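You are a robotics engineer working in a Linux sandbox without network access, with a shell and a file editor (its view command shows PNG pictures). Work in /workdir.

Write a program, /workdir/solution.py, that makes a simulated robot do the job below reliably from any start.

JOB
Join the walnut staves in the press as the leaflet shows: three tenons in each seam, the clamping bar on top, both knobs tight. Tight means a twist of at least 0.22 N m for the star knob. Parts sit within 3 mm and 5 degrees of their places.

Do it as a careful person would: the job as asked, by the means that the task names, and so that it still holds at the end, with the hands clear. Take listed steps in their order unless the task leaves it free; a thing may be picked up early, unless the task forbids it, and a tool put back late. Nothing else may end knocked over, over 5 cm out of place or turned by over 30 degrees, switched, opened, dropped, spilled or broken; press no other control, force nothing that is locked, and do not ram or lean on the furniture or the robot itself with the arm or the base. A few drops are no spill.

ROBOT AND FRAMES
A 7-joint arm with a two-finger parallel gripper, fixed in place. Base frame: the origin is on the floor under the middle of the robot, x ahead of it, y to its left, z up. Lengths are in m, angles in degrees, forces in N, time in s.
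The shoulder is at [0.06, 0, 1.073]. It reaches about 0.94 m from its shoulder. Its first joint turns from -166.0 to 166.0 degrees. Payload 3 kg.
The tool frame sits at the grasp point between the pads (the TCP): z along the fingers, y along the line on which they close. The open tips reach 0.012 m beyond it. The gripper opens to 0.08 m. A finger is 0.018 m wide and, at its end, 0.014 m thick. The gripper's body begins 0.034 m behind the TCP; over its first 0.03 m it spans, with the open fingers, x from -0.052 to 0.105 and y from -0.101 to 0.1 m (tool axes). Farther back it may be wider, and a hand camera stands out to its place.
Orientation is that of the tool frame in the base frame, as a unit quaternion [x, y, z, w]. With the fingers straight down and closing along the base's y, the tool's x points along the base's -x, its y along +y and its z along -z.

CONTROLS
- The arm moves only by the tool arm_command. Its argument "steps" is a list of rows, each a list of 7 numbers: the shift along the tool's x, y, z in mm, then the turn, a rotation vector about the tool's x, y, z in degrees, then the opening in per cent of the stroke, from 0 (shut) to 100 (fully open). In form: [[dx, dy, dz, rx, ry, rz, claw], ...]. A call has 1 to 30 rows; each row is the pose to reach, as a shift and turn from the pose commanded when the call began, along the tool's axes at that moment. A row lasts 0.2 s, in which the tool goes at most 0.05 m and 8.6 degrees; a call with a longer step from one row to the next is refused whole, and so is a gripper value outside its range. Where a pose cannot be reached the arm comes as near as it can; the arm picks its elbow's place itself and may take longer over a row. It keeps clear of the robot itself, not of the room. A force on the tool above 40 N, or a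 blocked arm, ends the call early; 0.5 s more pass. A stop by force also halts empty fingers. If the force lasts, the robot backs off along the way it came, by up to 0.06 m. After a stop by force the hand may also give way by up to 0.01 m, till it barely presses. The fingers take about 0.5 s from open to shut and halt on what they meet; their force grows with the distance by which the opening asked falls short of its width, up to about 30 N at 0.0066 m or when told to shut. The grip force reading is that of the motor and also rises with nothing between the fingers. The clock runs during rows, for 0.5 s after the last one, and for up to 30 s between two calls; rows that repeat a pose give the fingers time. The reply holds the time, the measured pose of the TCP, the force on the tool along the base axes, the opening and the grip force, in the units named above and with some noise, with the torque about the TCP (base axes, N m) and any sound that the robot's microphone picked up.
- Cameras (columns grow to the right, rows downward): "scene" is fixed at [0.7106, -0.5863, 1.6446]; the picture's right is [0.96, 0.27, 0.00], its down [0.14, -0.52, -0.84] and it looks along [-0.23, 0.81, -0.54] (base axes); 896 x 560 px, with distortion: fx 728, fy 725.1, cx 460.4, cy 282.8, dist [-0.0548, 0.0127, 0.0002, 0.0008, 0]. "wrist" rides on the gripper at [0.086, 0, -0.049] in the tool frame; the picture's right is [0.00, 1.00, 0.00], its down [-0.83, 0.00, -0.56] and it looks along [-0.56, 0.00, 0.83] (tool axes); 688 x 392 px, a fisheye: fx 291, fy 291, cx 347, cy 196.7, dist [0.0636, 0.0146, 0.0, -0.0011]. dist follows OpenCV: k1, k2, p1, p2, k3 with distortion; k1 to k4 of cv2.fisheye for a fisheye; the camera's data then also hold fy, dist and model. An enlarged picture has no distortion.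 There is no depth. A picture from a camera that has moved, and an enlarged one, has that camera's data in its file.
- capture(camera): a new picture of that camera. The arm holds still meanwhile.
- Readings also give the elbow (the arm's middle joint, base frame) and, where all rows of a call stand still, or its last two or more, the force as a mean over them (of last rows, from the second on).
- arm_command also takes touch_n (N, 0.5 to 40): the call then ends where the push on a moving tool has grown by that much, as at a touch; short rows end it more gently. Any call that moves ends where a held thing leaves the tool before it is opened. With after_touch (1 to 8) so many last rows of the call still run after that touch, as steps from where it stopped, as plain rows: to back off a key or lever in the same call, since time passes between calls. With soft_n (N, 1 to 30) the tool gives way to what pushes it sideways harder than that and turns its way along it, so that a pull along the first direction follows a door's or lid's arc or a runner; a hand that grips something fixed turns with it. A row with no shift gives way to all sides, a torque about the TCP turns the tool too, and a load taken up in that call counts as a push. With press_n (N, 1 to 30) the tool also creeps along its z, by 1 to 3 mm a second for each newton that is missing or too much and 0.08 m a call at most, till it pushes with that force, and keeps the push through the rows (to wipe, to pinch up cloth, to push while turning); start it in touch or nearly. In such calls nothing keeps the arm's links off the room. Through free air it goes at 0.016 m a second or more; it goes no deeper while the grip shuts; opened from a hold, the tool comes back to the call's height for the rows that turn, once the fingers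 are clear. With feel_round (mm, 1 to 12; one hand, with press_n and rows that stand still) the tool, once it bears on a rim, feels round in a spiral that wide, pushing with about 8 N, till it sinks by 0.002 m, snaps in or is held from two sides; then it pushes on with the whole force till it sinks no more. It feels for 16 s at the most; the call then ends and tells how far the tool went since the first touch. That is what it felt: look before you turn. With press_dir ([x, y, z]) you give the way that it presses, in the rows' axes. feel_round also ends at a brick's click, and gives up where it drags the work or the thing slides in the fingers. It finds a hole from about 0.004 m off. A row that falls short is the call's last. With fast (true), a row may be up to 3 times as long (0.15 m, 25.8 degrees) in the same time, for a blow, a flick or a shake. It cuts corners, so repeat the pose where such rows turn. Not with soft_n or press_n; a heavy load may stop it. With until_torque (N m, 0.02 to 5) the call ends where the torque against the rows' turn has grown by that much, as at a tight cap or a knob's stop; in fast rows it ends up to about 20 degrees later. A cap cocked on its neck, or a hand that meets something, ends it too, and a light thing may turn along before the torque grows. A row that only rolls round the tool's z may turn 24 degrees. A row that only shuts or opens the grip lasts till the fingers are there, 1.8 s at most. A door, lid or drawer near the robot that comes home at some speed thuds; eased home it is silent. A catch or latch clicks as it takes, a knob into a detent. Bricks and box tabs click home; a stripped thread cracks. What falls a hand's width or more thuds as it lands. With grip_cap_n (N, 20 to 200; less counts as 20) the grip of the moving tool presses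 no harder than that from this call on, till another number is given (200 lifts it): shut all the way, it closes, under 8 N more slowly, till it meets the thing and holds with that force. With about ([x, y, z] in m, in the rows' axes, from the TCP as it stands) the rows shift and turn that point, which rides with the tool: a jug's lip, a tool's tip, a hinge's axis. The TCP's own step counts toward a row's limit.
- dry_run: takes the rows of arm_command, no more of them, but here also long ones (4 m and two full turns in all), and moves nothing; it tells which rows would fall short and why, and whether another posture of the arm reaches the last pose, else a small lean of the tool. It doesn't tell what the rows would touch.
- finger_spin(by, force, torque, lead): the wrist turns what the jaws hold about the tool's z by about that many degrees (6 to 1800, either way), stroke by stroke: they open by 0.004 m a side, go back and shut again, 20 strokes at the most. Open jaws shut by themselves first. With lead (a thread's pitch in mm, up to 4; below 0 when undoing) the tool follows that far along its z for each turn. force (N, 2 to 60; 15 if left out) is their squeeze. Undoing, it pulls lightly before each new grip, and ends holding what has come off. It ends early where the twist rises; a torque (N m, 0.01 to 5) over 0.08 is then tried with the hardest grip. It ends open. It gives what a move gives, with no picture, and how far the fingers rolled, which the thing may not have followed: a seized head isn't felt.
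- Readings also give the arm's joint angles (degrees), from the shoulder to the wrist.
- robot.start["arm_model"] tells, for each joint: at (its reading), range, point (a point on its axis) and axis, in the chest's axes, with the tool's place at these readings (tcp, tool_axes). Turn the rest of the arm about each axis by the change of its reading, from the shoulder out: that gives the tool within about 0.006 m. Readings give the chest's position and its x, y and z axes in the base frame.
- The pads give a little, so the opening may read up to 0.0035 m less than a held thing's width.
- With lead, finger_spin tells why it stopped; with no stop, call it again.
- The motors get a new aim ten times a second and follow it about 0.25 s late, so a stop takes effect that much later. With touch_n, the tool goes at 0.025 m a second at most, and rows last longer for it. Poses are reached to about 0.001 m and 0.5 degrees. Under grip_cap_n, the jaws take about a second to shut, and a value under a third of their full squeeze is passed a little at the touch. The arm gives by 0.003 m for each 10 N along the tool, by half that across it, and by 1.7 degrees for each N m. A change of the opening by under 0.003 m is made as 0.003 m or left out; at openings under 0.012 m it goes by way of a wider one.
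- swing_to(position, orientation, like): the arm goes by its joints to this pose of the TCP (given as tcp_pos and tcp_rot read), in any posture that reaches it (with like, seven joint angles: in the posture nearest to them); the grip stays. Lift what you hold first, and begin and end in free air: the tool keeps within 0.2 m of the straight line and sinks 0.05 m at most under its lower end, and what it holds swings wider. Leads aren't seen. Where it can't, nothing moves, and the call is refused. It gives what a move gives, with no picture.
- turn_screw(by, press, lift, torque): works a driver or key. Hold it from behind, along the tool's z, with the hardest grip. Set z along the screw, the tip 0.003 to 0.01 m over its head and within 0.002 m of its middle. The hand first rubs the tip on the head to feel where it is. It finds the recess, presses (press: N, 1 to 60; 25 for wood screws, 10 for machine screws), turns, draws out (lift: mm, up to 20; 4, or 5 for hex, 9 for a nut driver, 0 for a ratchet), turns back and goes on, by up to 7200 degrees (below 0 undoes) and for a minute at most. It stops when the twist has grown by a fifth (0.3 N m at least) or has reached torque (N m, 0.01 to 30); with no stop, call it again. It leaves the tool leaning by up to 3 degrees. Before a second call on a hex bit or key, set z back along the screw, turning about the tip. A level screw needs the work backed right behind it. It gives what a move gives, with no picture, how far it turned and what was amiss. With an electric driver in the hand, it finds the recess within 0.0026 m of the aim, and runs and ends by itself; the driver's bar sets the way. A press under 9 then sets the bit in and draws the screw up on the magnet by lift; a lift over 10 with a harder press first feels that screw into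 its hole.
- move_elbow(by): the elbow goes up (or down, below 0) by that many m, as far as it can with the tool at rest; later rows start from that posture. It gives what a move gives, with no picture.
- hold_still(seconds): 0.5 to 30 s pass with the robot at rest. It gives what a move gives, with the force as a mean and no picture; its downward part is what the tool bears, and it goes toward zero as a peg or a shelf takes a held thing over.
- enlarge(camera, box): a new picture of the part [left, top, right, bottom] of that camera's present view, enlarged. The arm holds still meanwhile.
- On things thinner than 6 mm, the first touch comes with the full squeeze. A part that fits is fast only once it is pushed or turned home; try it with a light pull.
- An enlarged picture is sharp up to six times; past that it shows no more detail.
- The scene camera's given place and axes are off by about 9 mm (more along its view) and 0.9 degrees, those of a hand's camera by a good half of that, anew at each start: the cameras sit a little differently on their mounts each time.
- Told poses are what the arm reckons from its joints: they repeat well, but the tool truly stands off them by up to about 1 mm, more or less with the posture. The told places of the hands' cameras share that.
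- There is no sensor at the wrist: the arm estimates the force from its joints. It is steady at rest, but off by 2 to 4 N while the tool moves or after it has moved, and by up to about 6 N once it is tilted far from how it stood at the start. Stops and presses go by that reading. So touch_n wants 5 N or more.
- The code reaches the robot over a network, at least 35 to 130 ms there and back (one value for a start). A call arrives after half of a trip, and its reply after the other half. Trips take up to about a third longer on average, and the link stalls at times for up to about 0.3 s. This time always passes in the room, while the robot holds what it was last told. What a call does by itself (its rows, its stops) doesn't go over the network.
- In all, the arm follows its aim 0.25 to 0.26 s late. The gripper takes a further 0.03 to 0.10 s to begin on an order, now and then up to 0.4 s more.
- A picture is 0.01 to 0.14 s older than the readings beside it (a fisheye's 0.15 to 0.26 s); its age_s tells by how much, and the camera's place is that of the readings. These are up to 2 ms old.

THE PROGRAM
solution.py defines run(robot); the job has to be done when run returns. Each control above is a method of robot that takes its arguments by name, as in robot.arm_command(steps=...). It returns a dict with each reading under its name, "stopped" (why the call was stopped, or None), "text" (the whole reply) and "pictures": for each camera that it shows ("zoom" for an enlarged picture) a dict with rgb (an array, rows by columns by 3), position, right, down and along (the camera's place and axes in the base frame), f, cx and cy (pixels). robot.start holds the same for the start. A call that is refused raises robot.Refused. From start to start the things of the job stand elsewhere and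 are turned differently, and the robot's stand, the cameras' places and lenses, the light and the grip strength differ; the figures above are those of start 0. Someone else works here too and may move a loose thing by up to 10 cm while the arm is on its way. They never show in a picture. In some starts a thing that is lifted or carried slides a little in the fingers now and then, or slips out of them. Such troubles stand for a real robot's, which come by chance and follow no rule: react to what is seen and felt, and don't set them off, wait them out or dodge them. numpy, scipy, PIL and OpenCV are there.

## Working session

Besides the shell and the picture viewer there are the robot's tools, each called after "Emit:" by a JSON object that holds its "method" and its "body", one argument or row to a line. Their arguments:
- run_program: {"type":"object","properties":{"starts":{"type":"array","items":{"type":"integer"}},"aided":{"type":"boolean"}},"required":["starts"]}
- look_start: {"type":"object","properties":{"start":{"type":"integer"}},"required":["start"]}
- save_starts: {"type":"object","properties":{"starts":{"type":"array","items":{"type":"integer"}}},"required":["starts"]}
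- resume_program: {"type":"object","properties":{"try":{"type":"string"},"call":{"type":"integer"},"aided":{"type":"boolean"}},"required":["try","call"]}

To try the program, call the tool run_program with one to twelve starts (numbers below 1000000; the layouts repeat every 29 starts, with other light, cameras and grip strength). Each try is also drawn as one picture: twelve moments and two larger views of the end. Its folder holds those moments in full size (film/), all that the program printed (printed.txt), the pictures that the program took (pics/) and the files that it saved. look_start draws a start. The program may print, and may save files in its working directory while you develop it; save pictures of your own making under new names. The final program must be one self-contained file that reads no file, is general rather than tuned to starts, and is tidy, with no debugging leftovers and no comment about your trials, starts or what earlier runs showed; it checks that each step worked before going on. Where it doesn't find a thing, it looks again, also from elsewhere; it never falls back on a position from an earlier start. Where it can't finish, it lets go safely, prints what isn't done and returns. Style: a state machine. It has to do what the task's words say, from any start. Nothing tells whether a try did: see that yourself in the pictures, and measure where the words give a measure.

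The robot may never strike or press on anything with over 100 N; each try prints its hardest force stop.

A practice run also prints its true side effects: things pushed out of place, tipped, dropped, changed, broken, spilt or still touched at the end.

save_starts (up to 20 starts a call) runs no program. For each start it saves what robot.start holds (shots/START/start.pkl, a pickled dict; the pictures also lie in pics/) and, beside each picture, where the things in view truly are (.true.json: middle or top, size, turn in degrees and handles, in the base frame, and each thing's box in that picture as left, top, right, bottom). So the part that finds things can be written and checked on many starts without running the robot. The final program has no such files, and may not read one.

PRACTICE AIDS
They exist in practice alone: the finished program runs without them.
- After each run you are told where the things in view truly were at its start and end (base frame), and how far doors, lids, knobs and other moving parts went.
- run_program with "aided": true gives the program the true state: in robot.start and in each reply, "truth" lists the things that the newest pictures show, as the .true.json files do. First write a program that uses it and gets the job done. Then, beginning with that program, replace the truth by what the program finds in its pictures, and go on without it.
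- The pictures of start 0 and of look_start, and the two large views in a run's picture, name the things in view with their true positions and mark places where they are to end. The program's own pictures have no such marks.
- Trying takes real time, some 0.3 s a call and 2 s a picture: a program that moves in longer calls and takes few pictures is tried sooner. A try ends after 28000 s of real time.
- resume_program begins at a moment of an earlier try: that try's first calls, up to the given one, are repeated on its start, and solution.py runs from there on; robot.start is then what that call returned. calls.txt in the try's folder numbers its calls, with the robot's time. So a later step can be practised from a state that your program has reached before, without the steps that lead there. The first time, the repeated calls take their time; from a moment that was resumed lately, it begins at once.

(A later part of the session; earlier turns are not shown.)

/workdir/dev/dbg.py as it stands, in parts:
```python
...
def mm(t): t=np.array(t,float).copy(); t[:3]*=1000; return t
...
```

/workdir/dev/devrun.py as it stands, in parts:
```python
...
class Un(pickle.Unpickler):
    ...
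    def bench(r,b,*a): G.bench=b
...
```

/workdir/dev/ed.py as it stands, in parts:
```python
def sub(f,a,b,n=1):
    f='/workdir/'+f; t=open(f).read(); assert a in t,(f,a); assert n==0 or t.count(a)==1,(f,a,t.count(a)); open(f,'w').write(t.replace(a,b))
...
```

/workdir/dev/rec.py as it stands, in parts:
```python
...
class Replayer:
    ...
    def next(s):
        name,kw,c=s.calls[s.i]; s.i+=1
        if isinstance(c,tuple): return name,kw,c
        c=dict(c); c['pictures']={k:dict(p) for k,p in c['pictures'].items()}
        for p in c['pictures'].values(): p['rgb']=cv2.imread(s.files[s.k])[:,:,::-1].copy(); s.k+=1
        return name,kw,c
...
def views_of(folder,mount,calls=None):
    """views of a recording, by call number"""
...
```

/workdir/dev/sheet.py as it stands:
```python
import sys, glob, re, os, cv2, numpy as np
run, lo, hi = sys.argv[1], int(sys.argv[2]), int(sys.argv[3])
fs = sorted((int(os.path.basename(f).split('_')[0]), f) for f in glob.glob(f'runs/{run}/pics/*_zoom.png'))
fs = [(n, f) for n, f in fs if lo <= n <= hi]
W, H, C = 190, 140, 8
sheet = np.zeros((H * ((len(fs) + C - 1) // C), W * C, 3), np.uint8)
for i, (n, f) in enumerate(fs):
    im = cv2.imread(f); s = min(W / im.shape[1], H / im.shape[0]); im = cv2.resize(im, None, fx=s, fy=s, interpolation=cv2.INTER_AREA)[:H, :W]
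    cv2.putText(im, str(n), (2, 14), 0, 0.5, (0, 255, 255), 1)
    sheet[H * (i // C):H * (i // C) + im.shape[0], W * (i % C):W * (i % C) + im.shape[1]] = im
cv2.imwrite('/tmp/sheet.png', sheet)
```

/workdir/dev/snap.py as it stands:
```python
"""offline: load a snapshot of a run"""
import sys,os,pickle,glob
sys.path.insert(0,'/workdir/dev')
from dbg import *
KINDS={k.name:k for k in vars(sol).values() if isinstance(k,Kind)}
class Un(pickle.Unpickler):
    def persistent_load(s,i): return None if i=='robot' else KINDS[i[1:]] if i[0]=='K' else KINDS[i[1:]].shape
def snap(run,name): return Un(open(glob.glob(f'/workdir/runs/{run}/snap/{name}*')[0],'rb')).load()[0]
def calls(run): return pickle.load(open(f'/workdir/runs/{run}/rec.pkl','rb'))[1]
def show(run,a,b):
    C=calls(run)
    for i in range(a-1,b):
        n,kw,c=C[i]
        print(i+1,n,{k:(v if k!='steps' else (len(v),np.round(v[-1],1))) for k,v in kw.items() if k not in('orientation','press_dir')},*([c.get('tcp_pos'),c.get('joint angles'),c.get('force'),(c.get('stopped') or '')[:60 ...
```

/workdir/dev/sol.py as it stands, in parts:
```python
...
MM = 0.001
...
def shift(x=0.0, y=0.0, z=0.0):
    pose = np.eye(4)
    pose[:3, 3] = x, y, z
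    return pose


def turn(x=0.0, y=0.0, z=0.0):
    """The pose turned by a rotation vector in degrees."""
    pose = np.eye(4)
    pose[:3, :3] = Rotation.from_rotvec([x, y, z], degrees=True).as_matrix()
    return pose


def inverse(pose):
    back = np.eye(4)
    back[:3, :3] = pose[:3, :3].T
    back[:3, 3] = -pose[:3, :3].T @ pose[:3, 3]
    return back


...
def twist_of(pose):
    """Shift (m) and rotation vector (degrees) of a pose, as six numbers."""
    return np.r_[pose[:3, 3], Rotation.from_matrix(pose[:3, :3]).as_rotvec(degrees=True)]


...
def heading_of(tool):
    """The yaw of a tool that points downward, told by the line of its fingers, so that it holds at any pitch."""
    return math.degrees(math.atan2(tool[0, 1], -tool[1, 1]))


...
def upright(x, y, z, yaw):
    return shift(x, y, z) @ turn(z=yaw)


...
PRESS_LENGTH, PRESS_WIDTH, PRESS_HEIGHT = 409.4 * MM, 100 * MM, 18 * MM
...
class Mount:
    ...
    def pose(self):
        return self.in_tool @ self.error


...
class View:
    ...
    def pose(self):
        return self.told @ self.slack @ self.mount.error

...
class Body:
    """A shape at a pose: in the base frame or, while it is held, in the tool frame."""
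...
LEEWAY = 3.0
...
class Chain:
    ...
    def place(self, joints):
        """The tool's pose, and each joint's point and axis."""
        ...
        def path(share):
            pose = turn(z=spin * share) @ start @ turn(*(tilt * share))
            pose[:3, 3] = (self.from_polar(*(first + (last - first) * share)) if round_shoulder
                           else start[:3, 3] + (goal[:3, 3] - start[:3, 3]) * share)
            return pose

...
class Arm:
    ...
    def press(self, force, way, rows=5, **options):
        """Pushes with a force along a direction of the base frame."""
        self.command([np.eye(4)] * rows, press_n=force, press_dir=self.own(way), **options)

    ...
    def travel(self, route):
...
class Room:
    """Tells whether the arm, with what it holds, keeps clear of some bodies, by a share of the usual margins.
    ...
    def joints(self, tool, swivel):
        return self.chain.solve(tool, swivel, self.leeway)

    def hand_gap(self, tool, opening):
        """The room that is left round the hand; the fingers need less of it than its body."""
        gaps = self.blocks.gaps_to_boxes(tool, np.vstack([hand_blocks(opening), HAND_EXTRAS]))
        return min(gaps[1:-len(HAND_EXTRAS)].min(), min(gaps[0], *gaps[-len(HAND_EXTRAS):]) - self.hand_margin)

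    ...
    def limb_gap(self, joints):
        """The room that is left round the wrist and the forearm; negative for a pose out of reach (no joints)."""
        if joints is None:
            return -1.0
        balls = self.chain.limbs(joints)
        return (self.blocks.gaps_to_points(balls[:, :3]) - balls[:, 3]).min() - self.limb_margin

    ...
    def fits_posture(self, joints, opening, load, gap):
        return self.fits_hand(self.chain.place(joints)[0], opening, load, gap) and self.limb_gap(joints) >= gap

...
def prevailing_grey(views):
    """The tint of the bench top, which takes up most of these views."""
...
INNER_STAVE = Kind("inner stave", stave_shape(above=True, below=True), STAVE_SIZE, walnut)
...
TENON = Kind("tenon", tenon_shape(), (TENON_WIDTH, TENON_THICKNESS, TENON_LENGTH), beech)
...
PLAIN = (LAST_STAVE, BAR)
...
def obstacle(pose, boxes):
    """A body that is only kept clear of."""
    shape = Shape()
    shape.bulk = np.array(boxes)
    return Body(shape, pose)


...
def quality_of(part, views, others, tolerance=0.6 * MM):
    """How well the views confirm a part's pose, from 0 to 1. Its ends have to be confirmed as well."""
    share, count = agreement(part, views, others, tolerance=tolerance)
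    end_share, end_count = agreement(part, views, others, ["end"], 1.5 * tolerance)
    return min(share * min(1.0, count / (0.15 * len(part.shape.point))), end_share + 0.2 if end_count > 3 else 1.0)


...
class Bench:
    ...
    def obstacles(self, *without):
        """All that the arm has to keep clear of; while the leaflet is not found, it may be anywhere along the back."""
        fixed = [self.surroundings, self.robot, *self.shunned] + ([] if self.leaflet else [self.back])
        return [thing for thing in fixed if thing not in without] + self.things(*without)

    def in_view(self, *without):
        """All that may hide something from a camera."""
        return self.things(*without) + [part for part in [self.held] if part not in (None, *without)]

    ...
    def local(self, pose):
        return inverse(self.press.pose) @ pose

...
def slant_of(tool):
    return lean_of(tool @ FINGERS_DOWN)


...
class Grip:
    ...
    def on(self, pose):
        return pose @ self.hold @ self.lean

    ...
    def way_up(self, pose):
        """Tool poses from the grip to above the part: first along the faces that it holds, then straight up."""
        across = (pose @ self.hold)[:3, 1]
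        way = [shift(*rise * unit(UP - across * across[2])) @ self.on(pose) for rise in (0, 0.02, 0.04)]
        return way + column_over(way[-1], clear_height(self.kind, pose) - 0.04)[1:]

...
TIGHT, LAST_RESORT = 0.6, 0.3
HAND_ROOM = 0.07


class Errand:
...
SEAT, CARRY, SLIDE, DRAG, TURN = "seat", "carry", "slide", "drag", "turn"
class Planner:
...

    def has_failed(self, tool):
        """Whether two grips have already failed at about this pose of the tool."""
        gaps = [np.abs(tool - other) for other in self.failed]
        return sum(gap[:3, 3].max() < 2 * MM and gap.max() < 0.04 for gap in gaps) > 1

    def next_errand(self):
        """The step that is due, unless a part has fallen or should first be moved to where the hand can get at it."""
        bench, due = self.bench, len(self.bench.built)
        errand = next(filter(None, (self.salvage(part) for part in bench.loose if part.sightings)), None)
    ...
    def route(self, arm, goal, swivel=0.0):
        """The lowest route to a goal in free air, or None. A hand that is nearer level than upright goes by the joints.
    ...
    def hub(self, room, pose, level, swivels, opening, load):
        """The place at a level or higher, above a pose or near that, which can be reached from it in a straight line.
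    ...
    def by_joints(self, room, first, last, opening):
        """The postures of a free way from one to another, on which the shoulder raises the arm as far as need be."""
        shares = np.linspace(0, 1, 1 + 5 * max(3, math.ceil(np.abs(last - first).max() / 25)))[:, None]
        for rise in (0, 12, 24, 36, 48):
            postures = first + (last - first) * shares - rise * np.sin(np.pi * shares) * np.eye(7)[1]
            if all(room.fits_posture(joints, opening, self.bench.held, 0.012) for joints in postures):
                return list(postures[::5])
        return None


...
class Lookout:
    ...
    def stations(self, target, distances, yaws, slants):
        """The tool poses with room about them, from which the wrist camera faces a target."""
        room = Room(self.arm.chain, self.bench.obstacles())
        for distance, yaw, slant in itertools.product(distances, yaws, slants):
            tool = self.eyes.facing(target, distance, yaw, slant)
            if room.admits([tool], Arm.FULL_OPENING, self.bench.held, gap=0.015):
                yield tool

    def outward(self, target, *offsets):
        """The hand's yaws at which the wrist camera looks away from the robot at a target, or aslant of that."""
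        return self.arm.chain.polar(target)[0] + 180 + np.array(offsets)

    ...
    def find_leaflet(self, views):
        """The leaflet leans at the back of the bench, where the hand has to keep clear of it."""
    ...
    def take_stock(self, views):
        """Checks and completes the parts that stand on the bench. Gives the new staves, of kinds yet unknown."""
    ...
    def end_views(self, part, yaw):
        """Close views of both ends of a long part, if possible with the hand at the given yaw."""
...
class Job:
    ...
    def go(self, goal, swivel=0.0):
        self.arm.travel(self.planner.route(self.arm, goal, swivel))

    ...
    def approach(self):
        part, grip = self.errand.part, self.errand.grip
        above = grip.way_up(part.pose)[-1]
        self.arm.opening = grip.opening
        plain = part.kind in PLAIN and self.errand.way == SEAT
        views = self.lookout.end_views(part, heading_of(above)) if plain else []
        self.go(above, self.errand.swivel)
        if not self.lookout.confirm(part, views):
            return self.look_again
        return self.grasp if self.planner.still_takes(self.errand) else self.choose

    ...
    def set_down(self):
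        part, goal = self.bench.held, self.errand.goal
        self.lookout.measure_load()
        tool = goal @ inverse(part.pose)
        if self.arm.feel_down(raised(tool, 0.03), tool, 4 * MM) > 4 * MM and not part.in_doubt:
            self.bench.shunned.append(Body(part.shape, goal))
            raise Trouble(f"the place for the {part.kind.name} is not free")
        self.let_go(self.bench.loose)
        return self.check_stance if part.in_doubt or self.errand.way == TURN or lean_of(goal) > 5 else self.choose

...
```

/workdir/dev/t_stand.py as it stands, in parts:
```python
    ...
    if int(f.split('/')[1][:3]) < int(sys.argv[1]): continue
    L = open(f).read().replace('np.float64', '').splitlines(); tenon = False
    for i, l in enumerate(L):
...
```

View /workdir/runs/051_start221/ov/649_confirm.jpg

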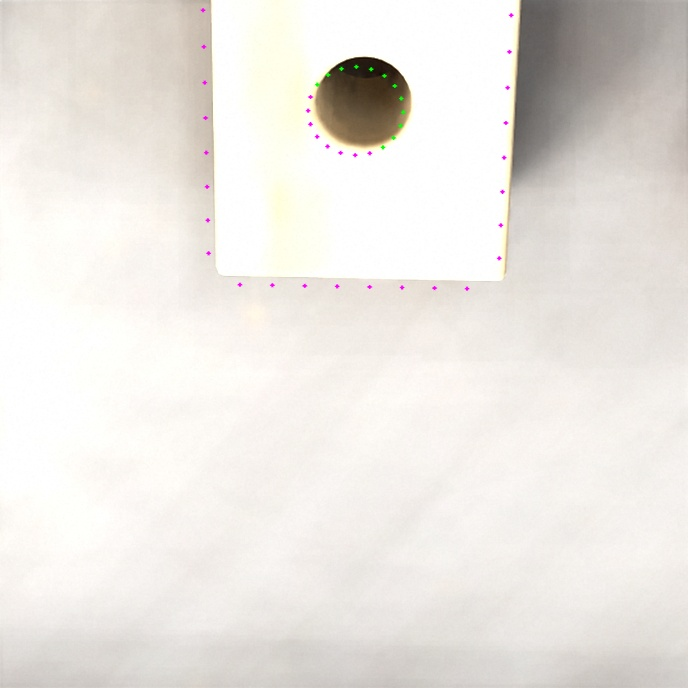

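```bash
cd /workdir && cat > dev/t_end2.py <<'EOF'
import sys; sys.path.insert(0,'/workdir/dev')
from snap import *
import time
def L(b,p): return np.round(mm(twist_of(b.local(p))),0)
job=snap('051_start218','288_choose'); b,pl,arm=job.bench,job.planner,job.arm
part=next(p for p in b.loose if p.kind is INNER_STAVE)
part.pose=upright(0.55,0.026,0.89,137)@turn(y=90)@inverse(INNER_STAVE.centre); part.sightings=[1]
spot=b.press.pose@shift(0.42,0,-PRESS_HEIGHT)
arm.pose=next(job.lookout.stations(spot[:3,3],(0.55,0.65),job.lookout.outward(spot[:3,3],0),(28,20,12))); arm.swivel=0.0
for i in range(8):
    t=time.time(); e=pl.next_errand(); g=e.grip
    above=g.way_up(part.pose)[-1]; arm.opening=g.opening
    r=pl.route(arm,above,e.swivel)
    room=Room(pl.chain,b.obstacles(),leeway=LEEWAY); q=room.joints(above,e.swivel)
    print(i,e.way,'slant',round(slant_of(above)),'sw',e.swivel,L(b,above),np.round(q),'gaps',round(room.hand_gap(above,g.opening),3),round(room.limb_gap(q),3),'route',bool(r),round(time.time()-t,1))
    if i==0:
        for level in np.arange(above[2,3],1.45,0.05):
            hubs=[pl.hub(room,tool,level,(a,a),g.opening,None) for tool,a in ((arm.pose,0),(above,e.swivel))]
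            if all(h is not None for h in hubs):
                f,l=[room.joints(h,a) for h,a in zip(hubs,(0,e.swivel))]
                sh=np.linspace(0,1,13)[:,None]
                print('   ',round(level,2),[(round(room.hand_gap(pl.chain.place(j)[0],g.opening),3),round(room.limb_gap(j),3)) for j in f+(l-f)*sh][6:])
    if r: break
    pl.failed+=[g.on(part.pose)]*2
EOF
python3 dev/t_end2.py 2>&1 | sed 's/np.float64//g'
```

```text
0 turn slant 68 sw 0.0 [ 493. -154.  372.  148.    3. -100.] [ -13.   25.    0.   84.   37.  129. -143.] gaps 0.009 0.044 route False 2.1
    1.13 [((0.064), (0.072)), ((0.067), (0.049)), ((0.057), (0.034)), ((0.04), (0.031)), ((0.031), (0.039)), ((0.022), (0.043)), ((0.009), (0.044))]
    1.18 [((0.091), (0.074)), ((0.074), (0.051)), ((0.058), (0.035)), ((0.041), (0.032)), ((0.031), (0.039)), ((0.022), (0.047)), ((0.01), (0.054))]
    1.23 [((0.091), (0.074)), ((0.075), (0.051)), ((0.058), (0.035)), ((0.041), (0.032)), ((0.032), (0.039)), ((0.022), (0.047)), ((0.01), (0.059))]
    1.28 [((0.092), (0.073)), ((0.074), (0.05)), ((0.057), (0.034)), ((0.041), (0.031)), ((0.032), (0.037)), ((0.021), (0.046)), ((0.01), (0.059))]
    1.33 [((0.091), (0.071)), ((0.074), (0.048)), ((0.055), (0.032)), ((0.041), (0.028)), ((0.032), (0.035)), ((0.021), (0.045)), ((0.009), (0.059))]
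    1.38 [((0.102), (0.081)), ((0.086), (0.059)), ((0.069), (0.045)), ((0.053), (0.041)), ((0.044), (0.048)), ((0.034), (0.058)), ((0.024), (0.073))]
    1.43 [((0.121), (0.102)), ((0.11), (0.085)), ((0.097), (0.073)), ((0.085), (0.069)), ((0.072), (0.075)), ((0.06), (0.088)), ((0.052), (0.086))]
1 turn slant 78 sw 0.0 [ 493. -154.  372.  139.    3. -112.] [ -14.   30.    0.   82.   43.  136. -140.] gaps 0.007 0.048 route False 0.5
2 turn slant 68 sw 0.0 [ 493. -154.  337.  148.    3. -100.] [ -13.   27.    0.   87.   35.  126. -145.] gaps 0.009 0.038 route False 0.6
3 turn slant 68 sw 0.0 [ 493. -154.  407.  148.    3. -100.] [ -13.   24.    0.   81.   39.  133. -139.] gaps 0.009 0.051 route True 0.5
```

```bash
cd /workdir && grep -nE "def feel_down" -A22 src/40_arm.py; grep -nE "def touch" -A16 src/40_arm.py; grep -nE "def stances_for" -A30 src/65_grips.py; python3 dev/sheet.py 050_start221 300 470; sed -n '330,400p' runs/050_start221/calls.txt | awk '{printf "%s:%s:%s ", $1,$2,substr($4,1,3)}'
```

```text
182:    def feel_down(self, over, level, depth):
183-        """Comes down by way of one pose to another and creeps on till it touches. Tells how far it stays above."""
184-        self.touch(over, raised(level, depth), raised(level, -depth), force=6.0, last_stride=CREEP_STRIDE)
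185-        return self.pose[2, 3] - level[2, 3]
186-
187-    def own(self, way):
188-        """A direction of the base frame along the tool's axes."""
189-        return (way @ self.pose[:3, :3]).tolist()
190-
191-    def press(self, force, way, rows=5, **options):
192-        """Pushes with a force along a direction of the base frame."""
193-        self.command([np.eye(4)] * rows, press_n=force, press_dir=self.own(way), **options)
194-
195-    def roll(self, angle, **options):
196-        """Turns the hand about its own axis. Tells whether it came to the end."""
197-        angles = np.linspace(0, angle, 1 + math.ceil(abs(angle) / 23))[1:]
198-        return self.follow([self.pose @ turn(z=part) for part in angles], **options)
199-
200-    def twist_after(self, angle):
201-        """Rolls the hand by a small angle; gives the torque that then stands against a forward roll."""
202-        self.command([turn(z=angle)] * 3)
203-        return -self.moment @ self.pose[:3, 2]
204-
176:    def touch(self, *goals, force=8.0, last_stride=TOUCH_STRIDE):
177-        """Slow straight moves that end at a touch. Tells how far from the last goal the tool has stayed."""
178-        legs = zip([self.pose, *goals], goals, [TOUCH_STRIDE] * (len(goals) - 1) + [last_stride])
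179-        self.follow([pose for leg in legs for pose in straight(*leg)], rest=2, touch_n=force)
180-        return np.linalg.norm(self.pose[:3, 3] - goals[-1][:3, 3])
181-
182-    def feel_down(self, over, level, depth):
183-        """Comes down by way of one pose to another and creeps on till it touches. Tells how far it stays above."""
184-        self.touch(over, raised(level, depth), raised(level, -depth), force=6.0, last_stride=CREEP_STRIDE)
185-        return self.pose[2, 3] - level[2, 3]
186-
187-    def own(self, way):
188-        """A direction of the base frame along the tool's axes."""
189-        return (way @ self.pose[:3, :3]).tolist()
190-
191-    def press(self, force, way, rows=5, **options):
192-        """Pushes with a force along a direction of the base frame."""
139:def stances_for(kind, hold, opening):
140-    """The stances in which the hand can let go of a part that it holds in some way, the best first."""
141-    bench = Room(None, [obstacle(shift(z=TABLE), [((-1, -1, -1), (1, 1, 0))])])
142-    usable = [(cost + (slant_of(tool) / 40) ** 2, stance, settled) for cost, stance, settled in stances(kind)
143-              if abs((tool := stance @ hold)[2, 1]) < 0.3 and slant_of(tool) < FaceGrip.steepest
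144-              and bench.hand_gap(tool, opening) > 0]
145-    return sorted(usable, key=lambda entry: entry[0])
146-
147-
148-@functools.cache
149-def turnings(kind):
150-    """The grips on a fallen part, each with a cost and the number of grips that it takes after it to right the part."""
151-    if kind is TENON:
152-        pitches = (0, 10, 20, 32, 42, -10, -22)
153-        choices = [*itertools.product((0, 180), (0, 180), pitches, both_ways(6 * MM, 15 * MM), PLAYS),
154-                   *itertools.product((0, 180), (90, 270), pitches, both_ways(6 * MM), PLAYS)]
155-    elif kind is KNOB:
156-        choices = itertools.product([0], [0.007], range(0, 360, 30), range(-100, 101, 10), [0], PLAYS, (0, 180))
157-    else:
158-        choices = itertools.product(both_ways(0.035, 0.07), GRIP_DEPTHS[kind][:3], (0, 180), PITCHES, both_ways(13, 27),
159-                                    PLAYS, range(0, 360, 90))
160-    grips = (EdgeGrip(*choice) if kind is TENON else FaceGrip(kind, *choice) for choice in choices)
161-    return [(grip, grip.risk + cost, grips_to_right(kind, settled)) for grip in grips if grip.spares_part()
162-            for cost, _, settled in stances_for(kind, grip.hold, grip.opening)[:1]]
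330:643.7:swi 331:645.1:arm 332:645.1:enl 333:657.8:arm 334:660.6:arm 335:661.8:swi 336:663.1:swi 337:664.5:arm 338:664.5:enl 339:669.8:arm 340:671.2:arm 341:672.8:swi 342:674.2:arm 343:674.3:enl 344:680.2:arm 345:681.5:swi 346:682.8:swi 347:684.2:arm 348:684.3:enl 349:689.9:arm 350:691.3:arm 351:691.4:enl 352:695.8:arm 353:697.1:swi 354:698.2:swi 355:699.5:swi 356:700.9:arm 357:701.0:enl 358:707.9:arm 359:709.3:arm 360:709.4:enl 361:713.8:arm 362:715.2:arm 363:715.2:enl 364:720.7:arm 365:722.3:arm 366:722.3:enl 367:727.6:arm 368:728.9:swi 369:730.3:swi 370:731.6:arm 371:731.7:enl 372:740.2:arm 373:742.0:arm 374:743.4:arm 375:743.5:enl 376:745.6:arm 377:746.9:swi 378:748.2:swi 379:749.6:arm 380:749.7:enl 381:751.7:arm 382:752.9:swi 383:754.3:arm 384:754.4:enl 385:756.4:arm 386:757.6:swi 387:759.0:arm 388:759.1:enl 389:761.3:arm 390:762.7:arm 391:762.7:enl 392:779.1:arm 393:783.9:arm 394:785.1:arm 395:786.2:swi 396:787.4:swi 397:788.8:arm 398:788.8:enl 399:794.3:arm 400:795.7:arm 
```

View /tmp/sheet.png

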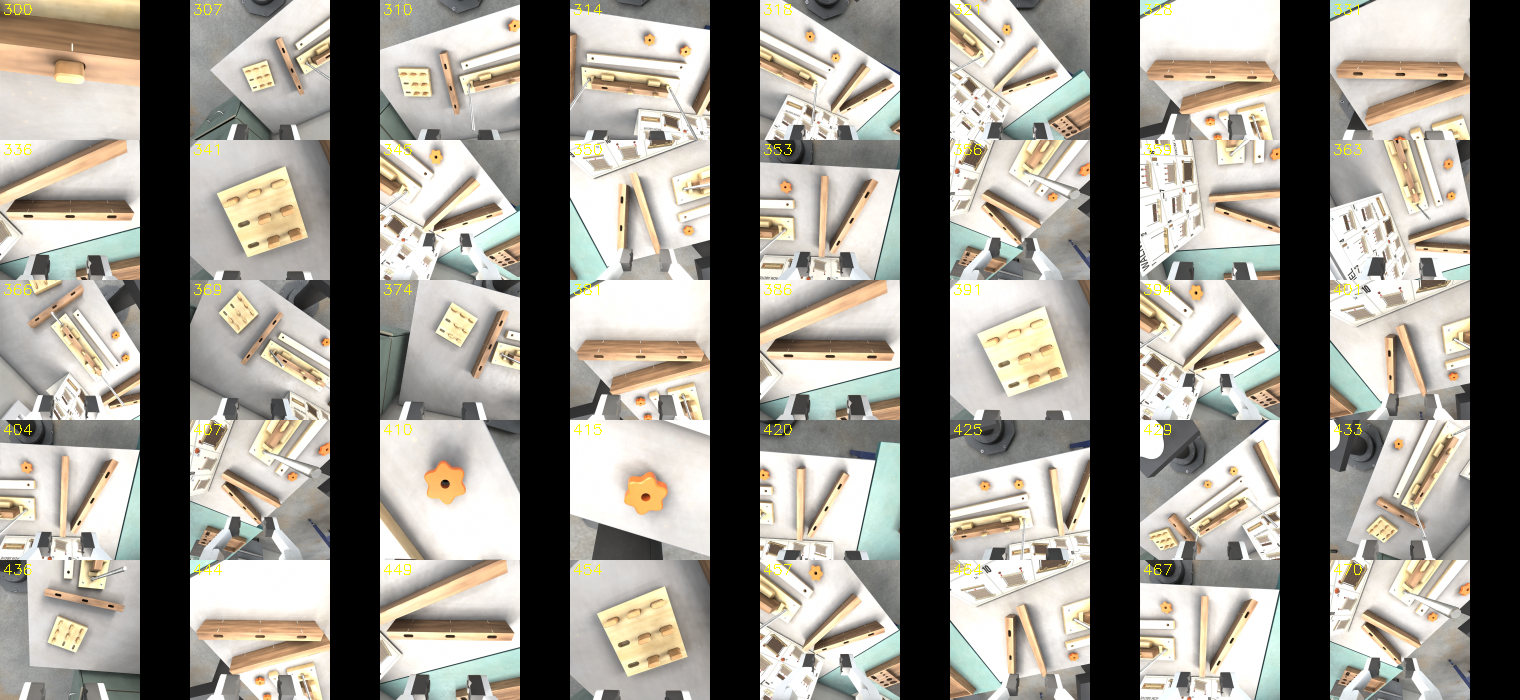

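```bash
cd /workdir && python3 - <<'EOF'
import sys
sys.path.insert(0,'dev')
from ed import sub
f='src/70_plan.py'
sub(f,'''        for rise in (0, 12, 24, 36, 48):
            postures = first + (last - first) * shares - rise * np.sin(np.pi * shares) * np.eye(7)[1]
            if all(room.fits_posture(joints, opening, self.bench.held, 0.012) for joints in postures):
''','''        gaps = np.minimum(0.1 * np.minimum(shares, 1 - shares), 0.012)[:, 0]
        for rise in (0, 12, 24, 36, 48):
            postures = first + (last - first) * shares - rise * np.sin(np.pi * shares) * np.eye(7)[1]
            if all(room.fits_posture(joints, opening, self.bench.held, gap) for joints, gap in zip(postures, gaps)):
''')
f='src/80_job.py'
sub(f,'''        part, grip = self.errand.part, self.errand.grip
        above = grip.way_up(part.pose)[-1]
        self.arm.opening = grip.opening
        plain = part.kind in PLAIN and self.errand.way == SEAT
        views = self.lookout.end_views(part, heading_of(above)) if plain else []
        self.go(above, self.errand.swivel)
''','''        """Brings the hand over a part and measures that. Its ends are looked at if too little is seen from there."""
        part, grip = self.errand.part, self.errand.grip
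        above = grip.way_up(part.pose)[-1]
        self.arm.opening = grip.opening
        plain = part.kind in PLAIN and self.errand.way == SEAT
        by_end = part.kind.is_long and not part.sightings and abs(grip.hold[0, 3]) > 0.35 * part.kind.length
        views = self.lookout.end_views(part, heading_of(above)) if plain or by_end else []
        route = self.planner.route(self.arm, above, self.errand.swivel)
        if not route:
            self.planner.failed += [grip.on(part.pose)] * 2
            return self.choose
        self.arm.travel(route)
''')
sub(f,'''            self.bench.shunned.append(Body(part.shape, goal))
''','''            self.bench.shunned.append(obstacle(goal, part.shape.bulk + [(-0.04, -0.04, 0), (0.04, 0.04, 0)]))
''')
EOF
./build.sh; awk 'length>120' dev/sol.py; python3 dev/t_end2.py 2>&1 | sed 's/np.float64//g' | grep -v "^    "; sed -n 1,45p src/65_grips.py; sed -n 60,138p src/65_grips.py
cat > dev/t_reg.py <<'EOF'
import sys; sys.path.insert(0,'/workdir/dev')
from snap import *
import rec,time,re
run=sys.argv[1]
snaps=sorted((int(os.path.basename(f).split('_')[0]),os.path.basename(f)) for f in glob.glob(f'/workdir/runs/{run}/snap/*_survey.pkl'))
n,name=snaps[0]
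job=snap(run,name); b,lo=job.bench,job.lookout; mount=job.eyes.mount
V=rec.views_of('/workdir/runs/'+run,mount,set(range(n+1,n+26)))
views=[V[k] for k in sorted(V)][:5]
mount.grey=prevailing_grey(views)
lo.find_leaflet(views); lo.take_stock(views)
print(run,round(np.mean([(v.rgb[...,0]>249).mean() for v in views]),2),' '.join(f'{p.kind.name.split()[-1]}:{quality_of(p,views,b.in_view(p),MM):.2f}' for p in [*b.loose,b.rack] if p))
EOF
ls -d runs/04[0-7]_start*/snap | cut -d/ -f2 | sort -t t -k3 -u | head -40 | xargs -P 6 -n 1 python3 dev/t_reg.py 2>&1 | tail -42
```

```text
0 turn slant 68 sw 0.0 [ 493. -154.  372.  148.    3. -100.] [ -13.   25.    0.   84.   37.  129. -143.] gaps 0.009 0.044 route True 1.7
# ---------------------------------------------------------------- grips

GRIP_WIDTH = {**dict.fromkeys(STAVES, STAVE_THICKNESS), TENON: TENON_THICKNESS, BAR: BAR_WIDTH, KNOB: 37.2 * MM}
GRIP_DEPTHS = {**dict.fromkeys(STAVES, (0.016, 0.008, 0.002)), TENON: (0.004, 0.001),
               BAR: (0.007, 0.002, -0.004, -0.009), KNOB: (0.004, -0.001)}
LOOK_HEIGHT = {**dict.fromkeys(STAVES, 0.09), TENON: 0.055, BAR: 0.11, KNOB: 0.055}
PITCHES, PLAYS = (0, 12, 22, 32, -8), (0.007, 0.003)


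def column_over(tool, height):
    return [raised(tool, rise) for rise in np.linspace(0, height, 4)]


def clear_height(kind, pose):
    """How far the tool rises from a part, to be clear of it and to see it."""
    return LOOK_HEIGHT[kind] + kind.length / 2 * abs(pose[2, 0])


def slant_of(tool):
    return lean_of(tool @ FINGERS_DOWN)


def tip_at(point, yaw, pitch):
    """The tool pose whose lowest fingertip edge is at a point."""
    tool = turn(z=yaw) @ FINGERS_DOWN @ turn(y=pitch)
    return shift(*(point - apply(tool, (-9 * MM * np.sign(pitch), 0, 12 * MM)))) @ tool


class Grip:
    """A way to hold a kind of part: the tool's pose in the part's frame, and a cost that grows with the risk.

    The hand may come in leaning about the part's length; the part then rights itself between the pads.
    A grip that is not firm only serves to slide the part over the bench.
    """

    lean, firm, feel, steepest = np.eye(4), True, 0.0, 45.0

    def on(self, pose):
        return pose @ self.hold @ self.lean

    def suits(self, pose):
        """Whether the fingers can come down on both sides of a part at a pose."""
        tool = pose @ self.hold
        return abs(tool[2, 1]) < 0.72 and slant_of(tool) < self.steepest


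class FaceGrip(Grip):
    """A grip with the pads flat on a part's faces, from its top or from that far round its length."""

    steepest = 95.0

    def __init__(self, kind, offset, depth, yaw, pitch, lean, play, face=0):
        width, height = (kind.height, kind.width) if face % 180 else (GRIP_WIDTH[kind], kind.height)
        askew = abs(wrap(yaw, kind.period))
        self.kind, self.lean = kind, turn(x=lean)
        self.hold = (kind.centre @ turn(x=face) @ upright(offset, 0, height / 2 - depth, yaw)
                     @ FINGERS_DOWN @ turn(y=pitch))
        self.width = width + 4.3 * MM * math.sin(math.radians(3 * askew))
        self.widths = width + np.array([-3.5, 6 if kind is KNOB else 2]) * MM
        self.opening = min(self.width + 2 * play + 0.026 * math.tan(math.radians(abs(lean))), Arm.FULL_OPENING)
        self.firm = abs(offset) < 0.08 and depth > -0.005
        self.risk = (abs(offset) / 0.036 + abs(lean) / (2 if kind is TENON else 5) + 1.2 * (askew > 0)
                     + (GRIP_DEPTHS[kind][0] - depth) / 0.006 + (play < 0.005) + 3 * (not self.firm))
        self.cost = self.risk + abs(pitch) / 7


class EdgeGrip(Grip):
    """A grip with the very fingertips on the edges or the ends of a flat-lying tenon. They feel for the surface."""

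    kind, feel = TENON, 6 * MM

    def __init__(self, face, yaw, pitch, along, play):
        flat = TENON.centre @ turn(z=face) @ turn(x=-90)
        self.hold = flat @ turn(z=yaw + 90) @ tip_at((along, 0, -1.5 * MM), 0, pitch)
        self.width = TENON_LENGTH if yaw % 180 else TENON_WIDTH
        self.widths = TENON_THICKNESS - 3.5 * MM, self.width + 2 * MM
        self.opening = self.width + 2 * play
        self.risk = self.cost = abs(along) / 0.015 + (play < 0.005)


class TipGrip(Grip):
    """The shut fingertips pressed on top of a part, to drag it."""

    firm, feel, width, opening, widths = False, 4 * MM, 0.0, 0.0, (-1.0, 3 * MM)

    def __init__(self, part, along, pitch, yaw):
        x, y, _ = apply(part.middle(), (along * part.kind.length, 0, 0))
        top = apply(part.pose, part.shape.point)[:, 2].max()
        self.kind, self.hold = part.kind, inverse(part.pose) @ tip_at((x, y, top), yaw, pitch)
        self.cost = 7 + abs(pitch) / 15 + 10 * abs(along)


@functools.cache
def grips_for(kind):
    """All grips with which a kind of part can be taken to its seat or aside, the best first."""
    offsets = both_ways(0.018, 0.036, 0.054, 0.072, 0.11, kind.length / 2 - 0.009) if kind.is_long else [0]
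    leans = both_ways(3, 6, 9, 12) if kind is TENON else both_ways(7, 13, 20, 27, 35)
    yaws = range(0, 360, 15 if kind is KNOB else 180)
    choices = itertools.product(offsets, GRIP_DEPTHS[kind], yaws, PITCHES, leans, PLAYS)
    grips = (FaceGrip(kind, *choice) for choice in choices if choice[1] > -0.005 or not choice[4])
    return sorted(filter(Grip.spares_part, grips), key=lambda grip: grip.cost)


def grips_to_right(kind, pose):
    """How many grips it takes to right a part: one from its end, or a knob's edge, and two from its side or its top."""
    if lean_of(pose) < 30 or kind in REVERSIBLE and lean_of(pose) > 150:
        return 0
    return 1 if (abs(pose[2, 0]) > 0.7 if kind.is_long else lean_of(pose) < 120) else 2


@functools.cache
def stances(kind):
    """The poses in which a part may be let go, each with a cost and the pose into which it then settles on the bench.

    A tenon keeps its stance even if it is let go a little above the bench.
    """
    leans = (0, 12, 24, 90, 100, 108) if kind is KNOB else (0, 90, 180) if kind in REVERSIBLE else (0, 90)
    spins = range(0, 360, 30 if kind is KNOB else 180 if kind.is_long else 90)
    found = [(lean % 180 / 5, *(resting(kind, turn(y=angle) @ turn(z=spin) @ inverse(kind.centre))
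                                for angle in (lean, 90 * round(lean / 90))))
             for lean in leans for spin in (spins if lean % 180 else [0])]
    return found + [(cost + 1, raised(pose, 7 * MM), settled) for cost, pose, settled in found if kind is TENON]


040_start157 0.0 stave:0.99 stave:0.95 stave:0.99 stave:1.00 bar:0.94 knob:0.50 knob:0.59 rack:0.97
040_start161 0.0 stave:0.99 stave:0.99 stave:1.00 stave:0.95 bar:0.99 knob:0.64 knob:0.71 rack:0.68
040_start159 0.0 stave:0.98 stave:0.98 stave:0.99 stave:1.00 bar:1.00 knob:0.83 knob:0.80 rack:0.95
040_start162 0.04 stave:1.00 stave:0.97 stave:0.98 stave:1.00 bar:0.99 knob:0.68 knob:0.78 rack:0.98
040_start160 0.01 stave:1.00 stave:1.00 stave:1.00 stave:1.00 bar:0.99 knob:0.87 knob:0.85 rack:0.96
040_start158 0.0 stave:0.93 stave:0.95 stave:1.00 stave:0.93 bar:0.79 knob:0.53 knob:0.59 rack:0.74
040_start163 0.0 stave:0.86 stave:0.92 stave:0.99 stave:0.99 bar:0.88 knob:0.48 knob:0.47 rack:0.85
040_start165 0.0 stave:0.98 stave:0.98 stave:0.98 stave:1.00 bar:0.99 knob:0.66 knob:0.67 rack:0.74
040_start164 0.0 stave:0.96 stave:0.98 stave:0.96 stave:1.00 bar:0.96 knob:0.76 knob:0.79 rack:0.94
040_start167 0.0 stave:0.99 stave:1.00 stave:1.00 stave:0.94 bar:0.98 knob:0.66 knob:0.64 rack:0.86
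040_start166 0.0 stave:0.92 stave:0.97 stave:0.97 stave:0.96 bar:0.95 knob:0.49 knob:0.52 rack:0.68
040_start168 0.0 stave:1.00 stave:1.00 stave:0.99 stave:0.97 bar:0.99 knob:0.63 knob:0.76 rack:0.95
041_start169 0.06 stave:0.98 stave:0.95 stave:1.00 stave:0.98 bar:0.98 knob:0.84 knob:0.71 rack:0.98
041_start171 0.0 stave:0.98 stave:0.97 stave:1.00 stave:0.98 bar:0.92 knob:0.48 knob:0.50 rack:0.96
041_start172 0.0 stave:0.99 stave:0.98 stave:0.99 stave:0.99 bar:0.98 knob:0.78 knob:0.71 rack:0.97
041_start170 0.0 stave:0.99 stave:0.99 stave:0.97 stave:0.93 bar:0.95 knob:0.57 knob:0.56 rack:0.97
041_start174 0.01 stave:0.90 stave:0.95 stave:0.96 stave:0.92 bar:0.96 knob:0.66 knob:0.62 rack:0.81
041_start173 0.06 stave:0.93 stave:0.96 stave:0.94 stave:0.95 bar:0.73 knob:0.62 knob:0.55 rack:0.78
041_start175 0.0 stave:0.97 stave:0.99 stave:0.99 stave:1.00 bar:0.99 knob:0.62 knob:0.59 rack:0.88
041_start176 0.0 stave:0.98 stave:0.97 stave:0.94 stave:0.97 bar:0.94 knob:0.52 knob:0.49 rack:0.88
041_start178 0.0 stave:0.99 stave:1.00 stave:1.00 stave:0.98 bar:0.97 knob:0.55 knob:0.63 rack:0.90
041_start177 0.0 stave:0.99 stave:0.98 stave:1.00 stave:1.00 bar:1.00 knob:0.73 knob:0.77 rack:0.99
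043_start179 0.0 stave:0.99 stave:1.00 stave:0.99 stave:1.00 bar:0.96 knob:0.75 knob:0.76 rack:0.95
043_start180 0.0 stave:0.97 stave:1.00 stave:0.98 stave:0.95 bar:0.95 knob:0.60 knob:0.66 rack:0.95
043_start181 0.01 stave:1.00 stave:0.99 stave:0.98 stave:1.00 bar:0.99 knob:0.83 knob:0.79 rack:0.97
043_start182 0.0 stave:0.96 stave:0.98 stave:0.95 stave:0.99 bar:0.97 knob:0.71 knob:0.48 rack:0.93
043_start183 0.0 stave:0.99 stave:0.98 stave:0.93 stave:0.99 bar:0.99 knob:0.60 knob:0.55 rack:0.91
043_start185 0.0 stave:0.98 stave:0.99 stave:0.98 stave:1.00 bar:0.99 knob:0.78 knob:0.75 rack:0.89
043_start184 0.0 stave:0.99 stave:0.99 stave:0.99 stave:1.00 bar:0.99 knob:0.78 knob:0.77 rack:0.63
043_start186 0.0 stave:1.00 stave:0.98 stave:0.99 stave:1.00 bar:0.98 knob:0.60 knob:0.75 rack:0.98
043_start188 0.0 stave:0.92 stave:0.99 stave:0.98 stave:0.98 bar:0.94 knob:0.53 knob:0.73 rack:0.86
043_start189 0.0 stave:0.99 stave:0.97 stave:0.98 stave:0.99 bar:0.96 knob:0.67 knob:0.72 rack:0.95
043_start187 0.0 stave:0.88 stave:0.98 stave:1.00 stave:0.98 bar:0.80 knob:0.61 knob:0.65 rack:0.86
047_start191 0.0 stave:0.99 stave:0.99 stave:1.00 stave:1.00 bar:0.99 knob:0.72 knob:0.78 rack:0.98
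043_start190 0.0 stave:0.98 stave:0.98 stave:0.99 stave:0.97 bar:0.98 knob:0.62 knob:0.67 rack:0.66
045_start192 0.0 stave:0.91 stave:0.97 stave:1.00 stave:1.00 bar:0.86 knob:0.56 knob:0.70 rack:0.81
047_start193 0.0 stave:0.95 stave:0.94 stave:0.95 stave:1.00 bar:0.92 knob:0.63 knob:0.64 rack:0.85
047_start195 0.0 stave:0.94 stave:0.97 stave:0.91 stave:0.98 bar:0.90 knob:0.68 knob:0.62 rack:0.68
047_start196 0.0 stave:0.99 stave:1.00 stave:0.90 stave:1.00 bar:0.95 knob:0.60 knob:0.58 rack:0.86
045_start203 0.0 stave:0.99 stave:0.94 stave:1.00 stave:0.95 bar:0.99 knob:0.74 knob:0.67 rack:0.94
```

```bash
cd /workdir && python3 - <<'EOF'
import sys
sys.path.insert(0,'dev')
from ed import sub
f='src/80_job.py'
sub(f,'''            self.planner.failed += [grip.on(part.pose)] * 2
            return self.choose
''','''            self.planner.rule_out(grip.on(part.pose))
''')
f='src/70_plan.py'
sub(f,'''    def has_failed(self, tool):
        """Whether two grips have already failed at about this pose of the tool."""
        gaps = [np.abs(tool - other) for other in self.failed]
        return sum(gap[:3, 3].max() < 2 * MM and gap.max() < 0.04 for gap in gaps) > 1
''','''    def has_failed(self, tool):
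        """Whether grips have failed too often at about this pose of the tool."""
        gaps = [np.abs(tool - other) for other in self.failed]
        return sum(gap[:3, 3].max() < 2 * MM and gap.max() < 0.04 for gap in gaps) >= GRIP_ATTEMPTS

    def rule_out(self, tool):
        self.failed += [tool] * GRIP_ATTEMPTS
''')
sub(f,'''HAND_ROOM = 0.07
''','''HAND_ROOM = 0.07
GRIP_ATTEMPTS = 2
''')
EOF
./build.sh; awk 'length>120' dev/sol.py; python3 dev/unused.py | head -2; python3 dev/t_end2.py | head -1 | cut -c1-150; python3 - <<'EOF'
import sys; sys.path.insert(0,'/workdir/dev')
from snap import *
job=snap('051_start221','646_choose'); b=job.bench
o=obstacle(b.press.pose, TENON.shape.bulk + [(-0.04, -0.04, 0), (0.04, 0.04, 0)]); b.shunned.append(o); Room(job.arm.chain,b.obstacles()); print(o.shape.bulk, job.planner.next_errand().way)
EOF
cp dev/sol.py solution.py; cp dev/sol.py dev/solution_052.py; rm -rf dev/src_v12; cp -r src dev/src_v12
```

```text
once: []
attrs stored only: []
0 turn slant 68 sw 0.0 [ 493. -154.  372.  148.    3. -100.] [ -13.   25.    0.   84.   37.  129. -143.] gaps 0.009 0.044 route True 1.7
[[[-0.051 -0.044 -0.04 ]
  [ 0.051  0.044  0.   ]]] slide
```

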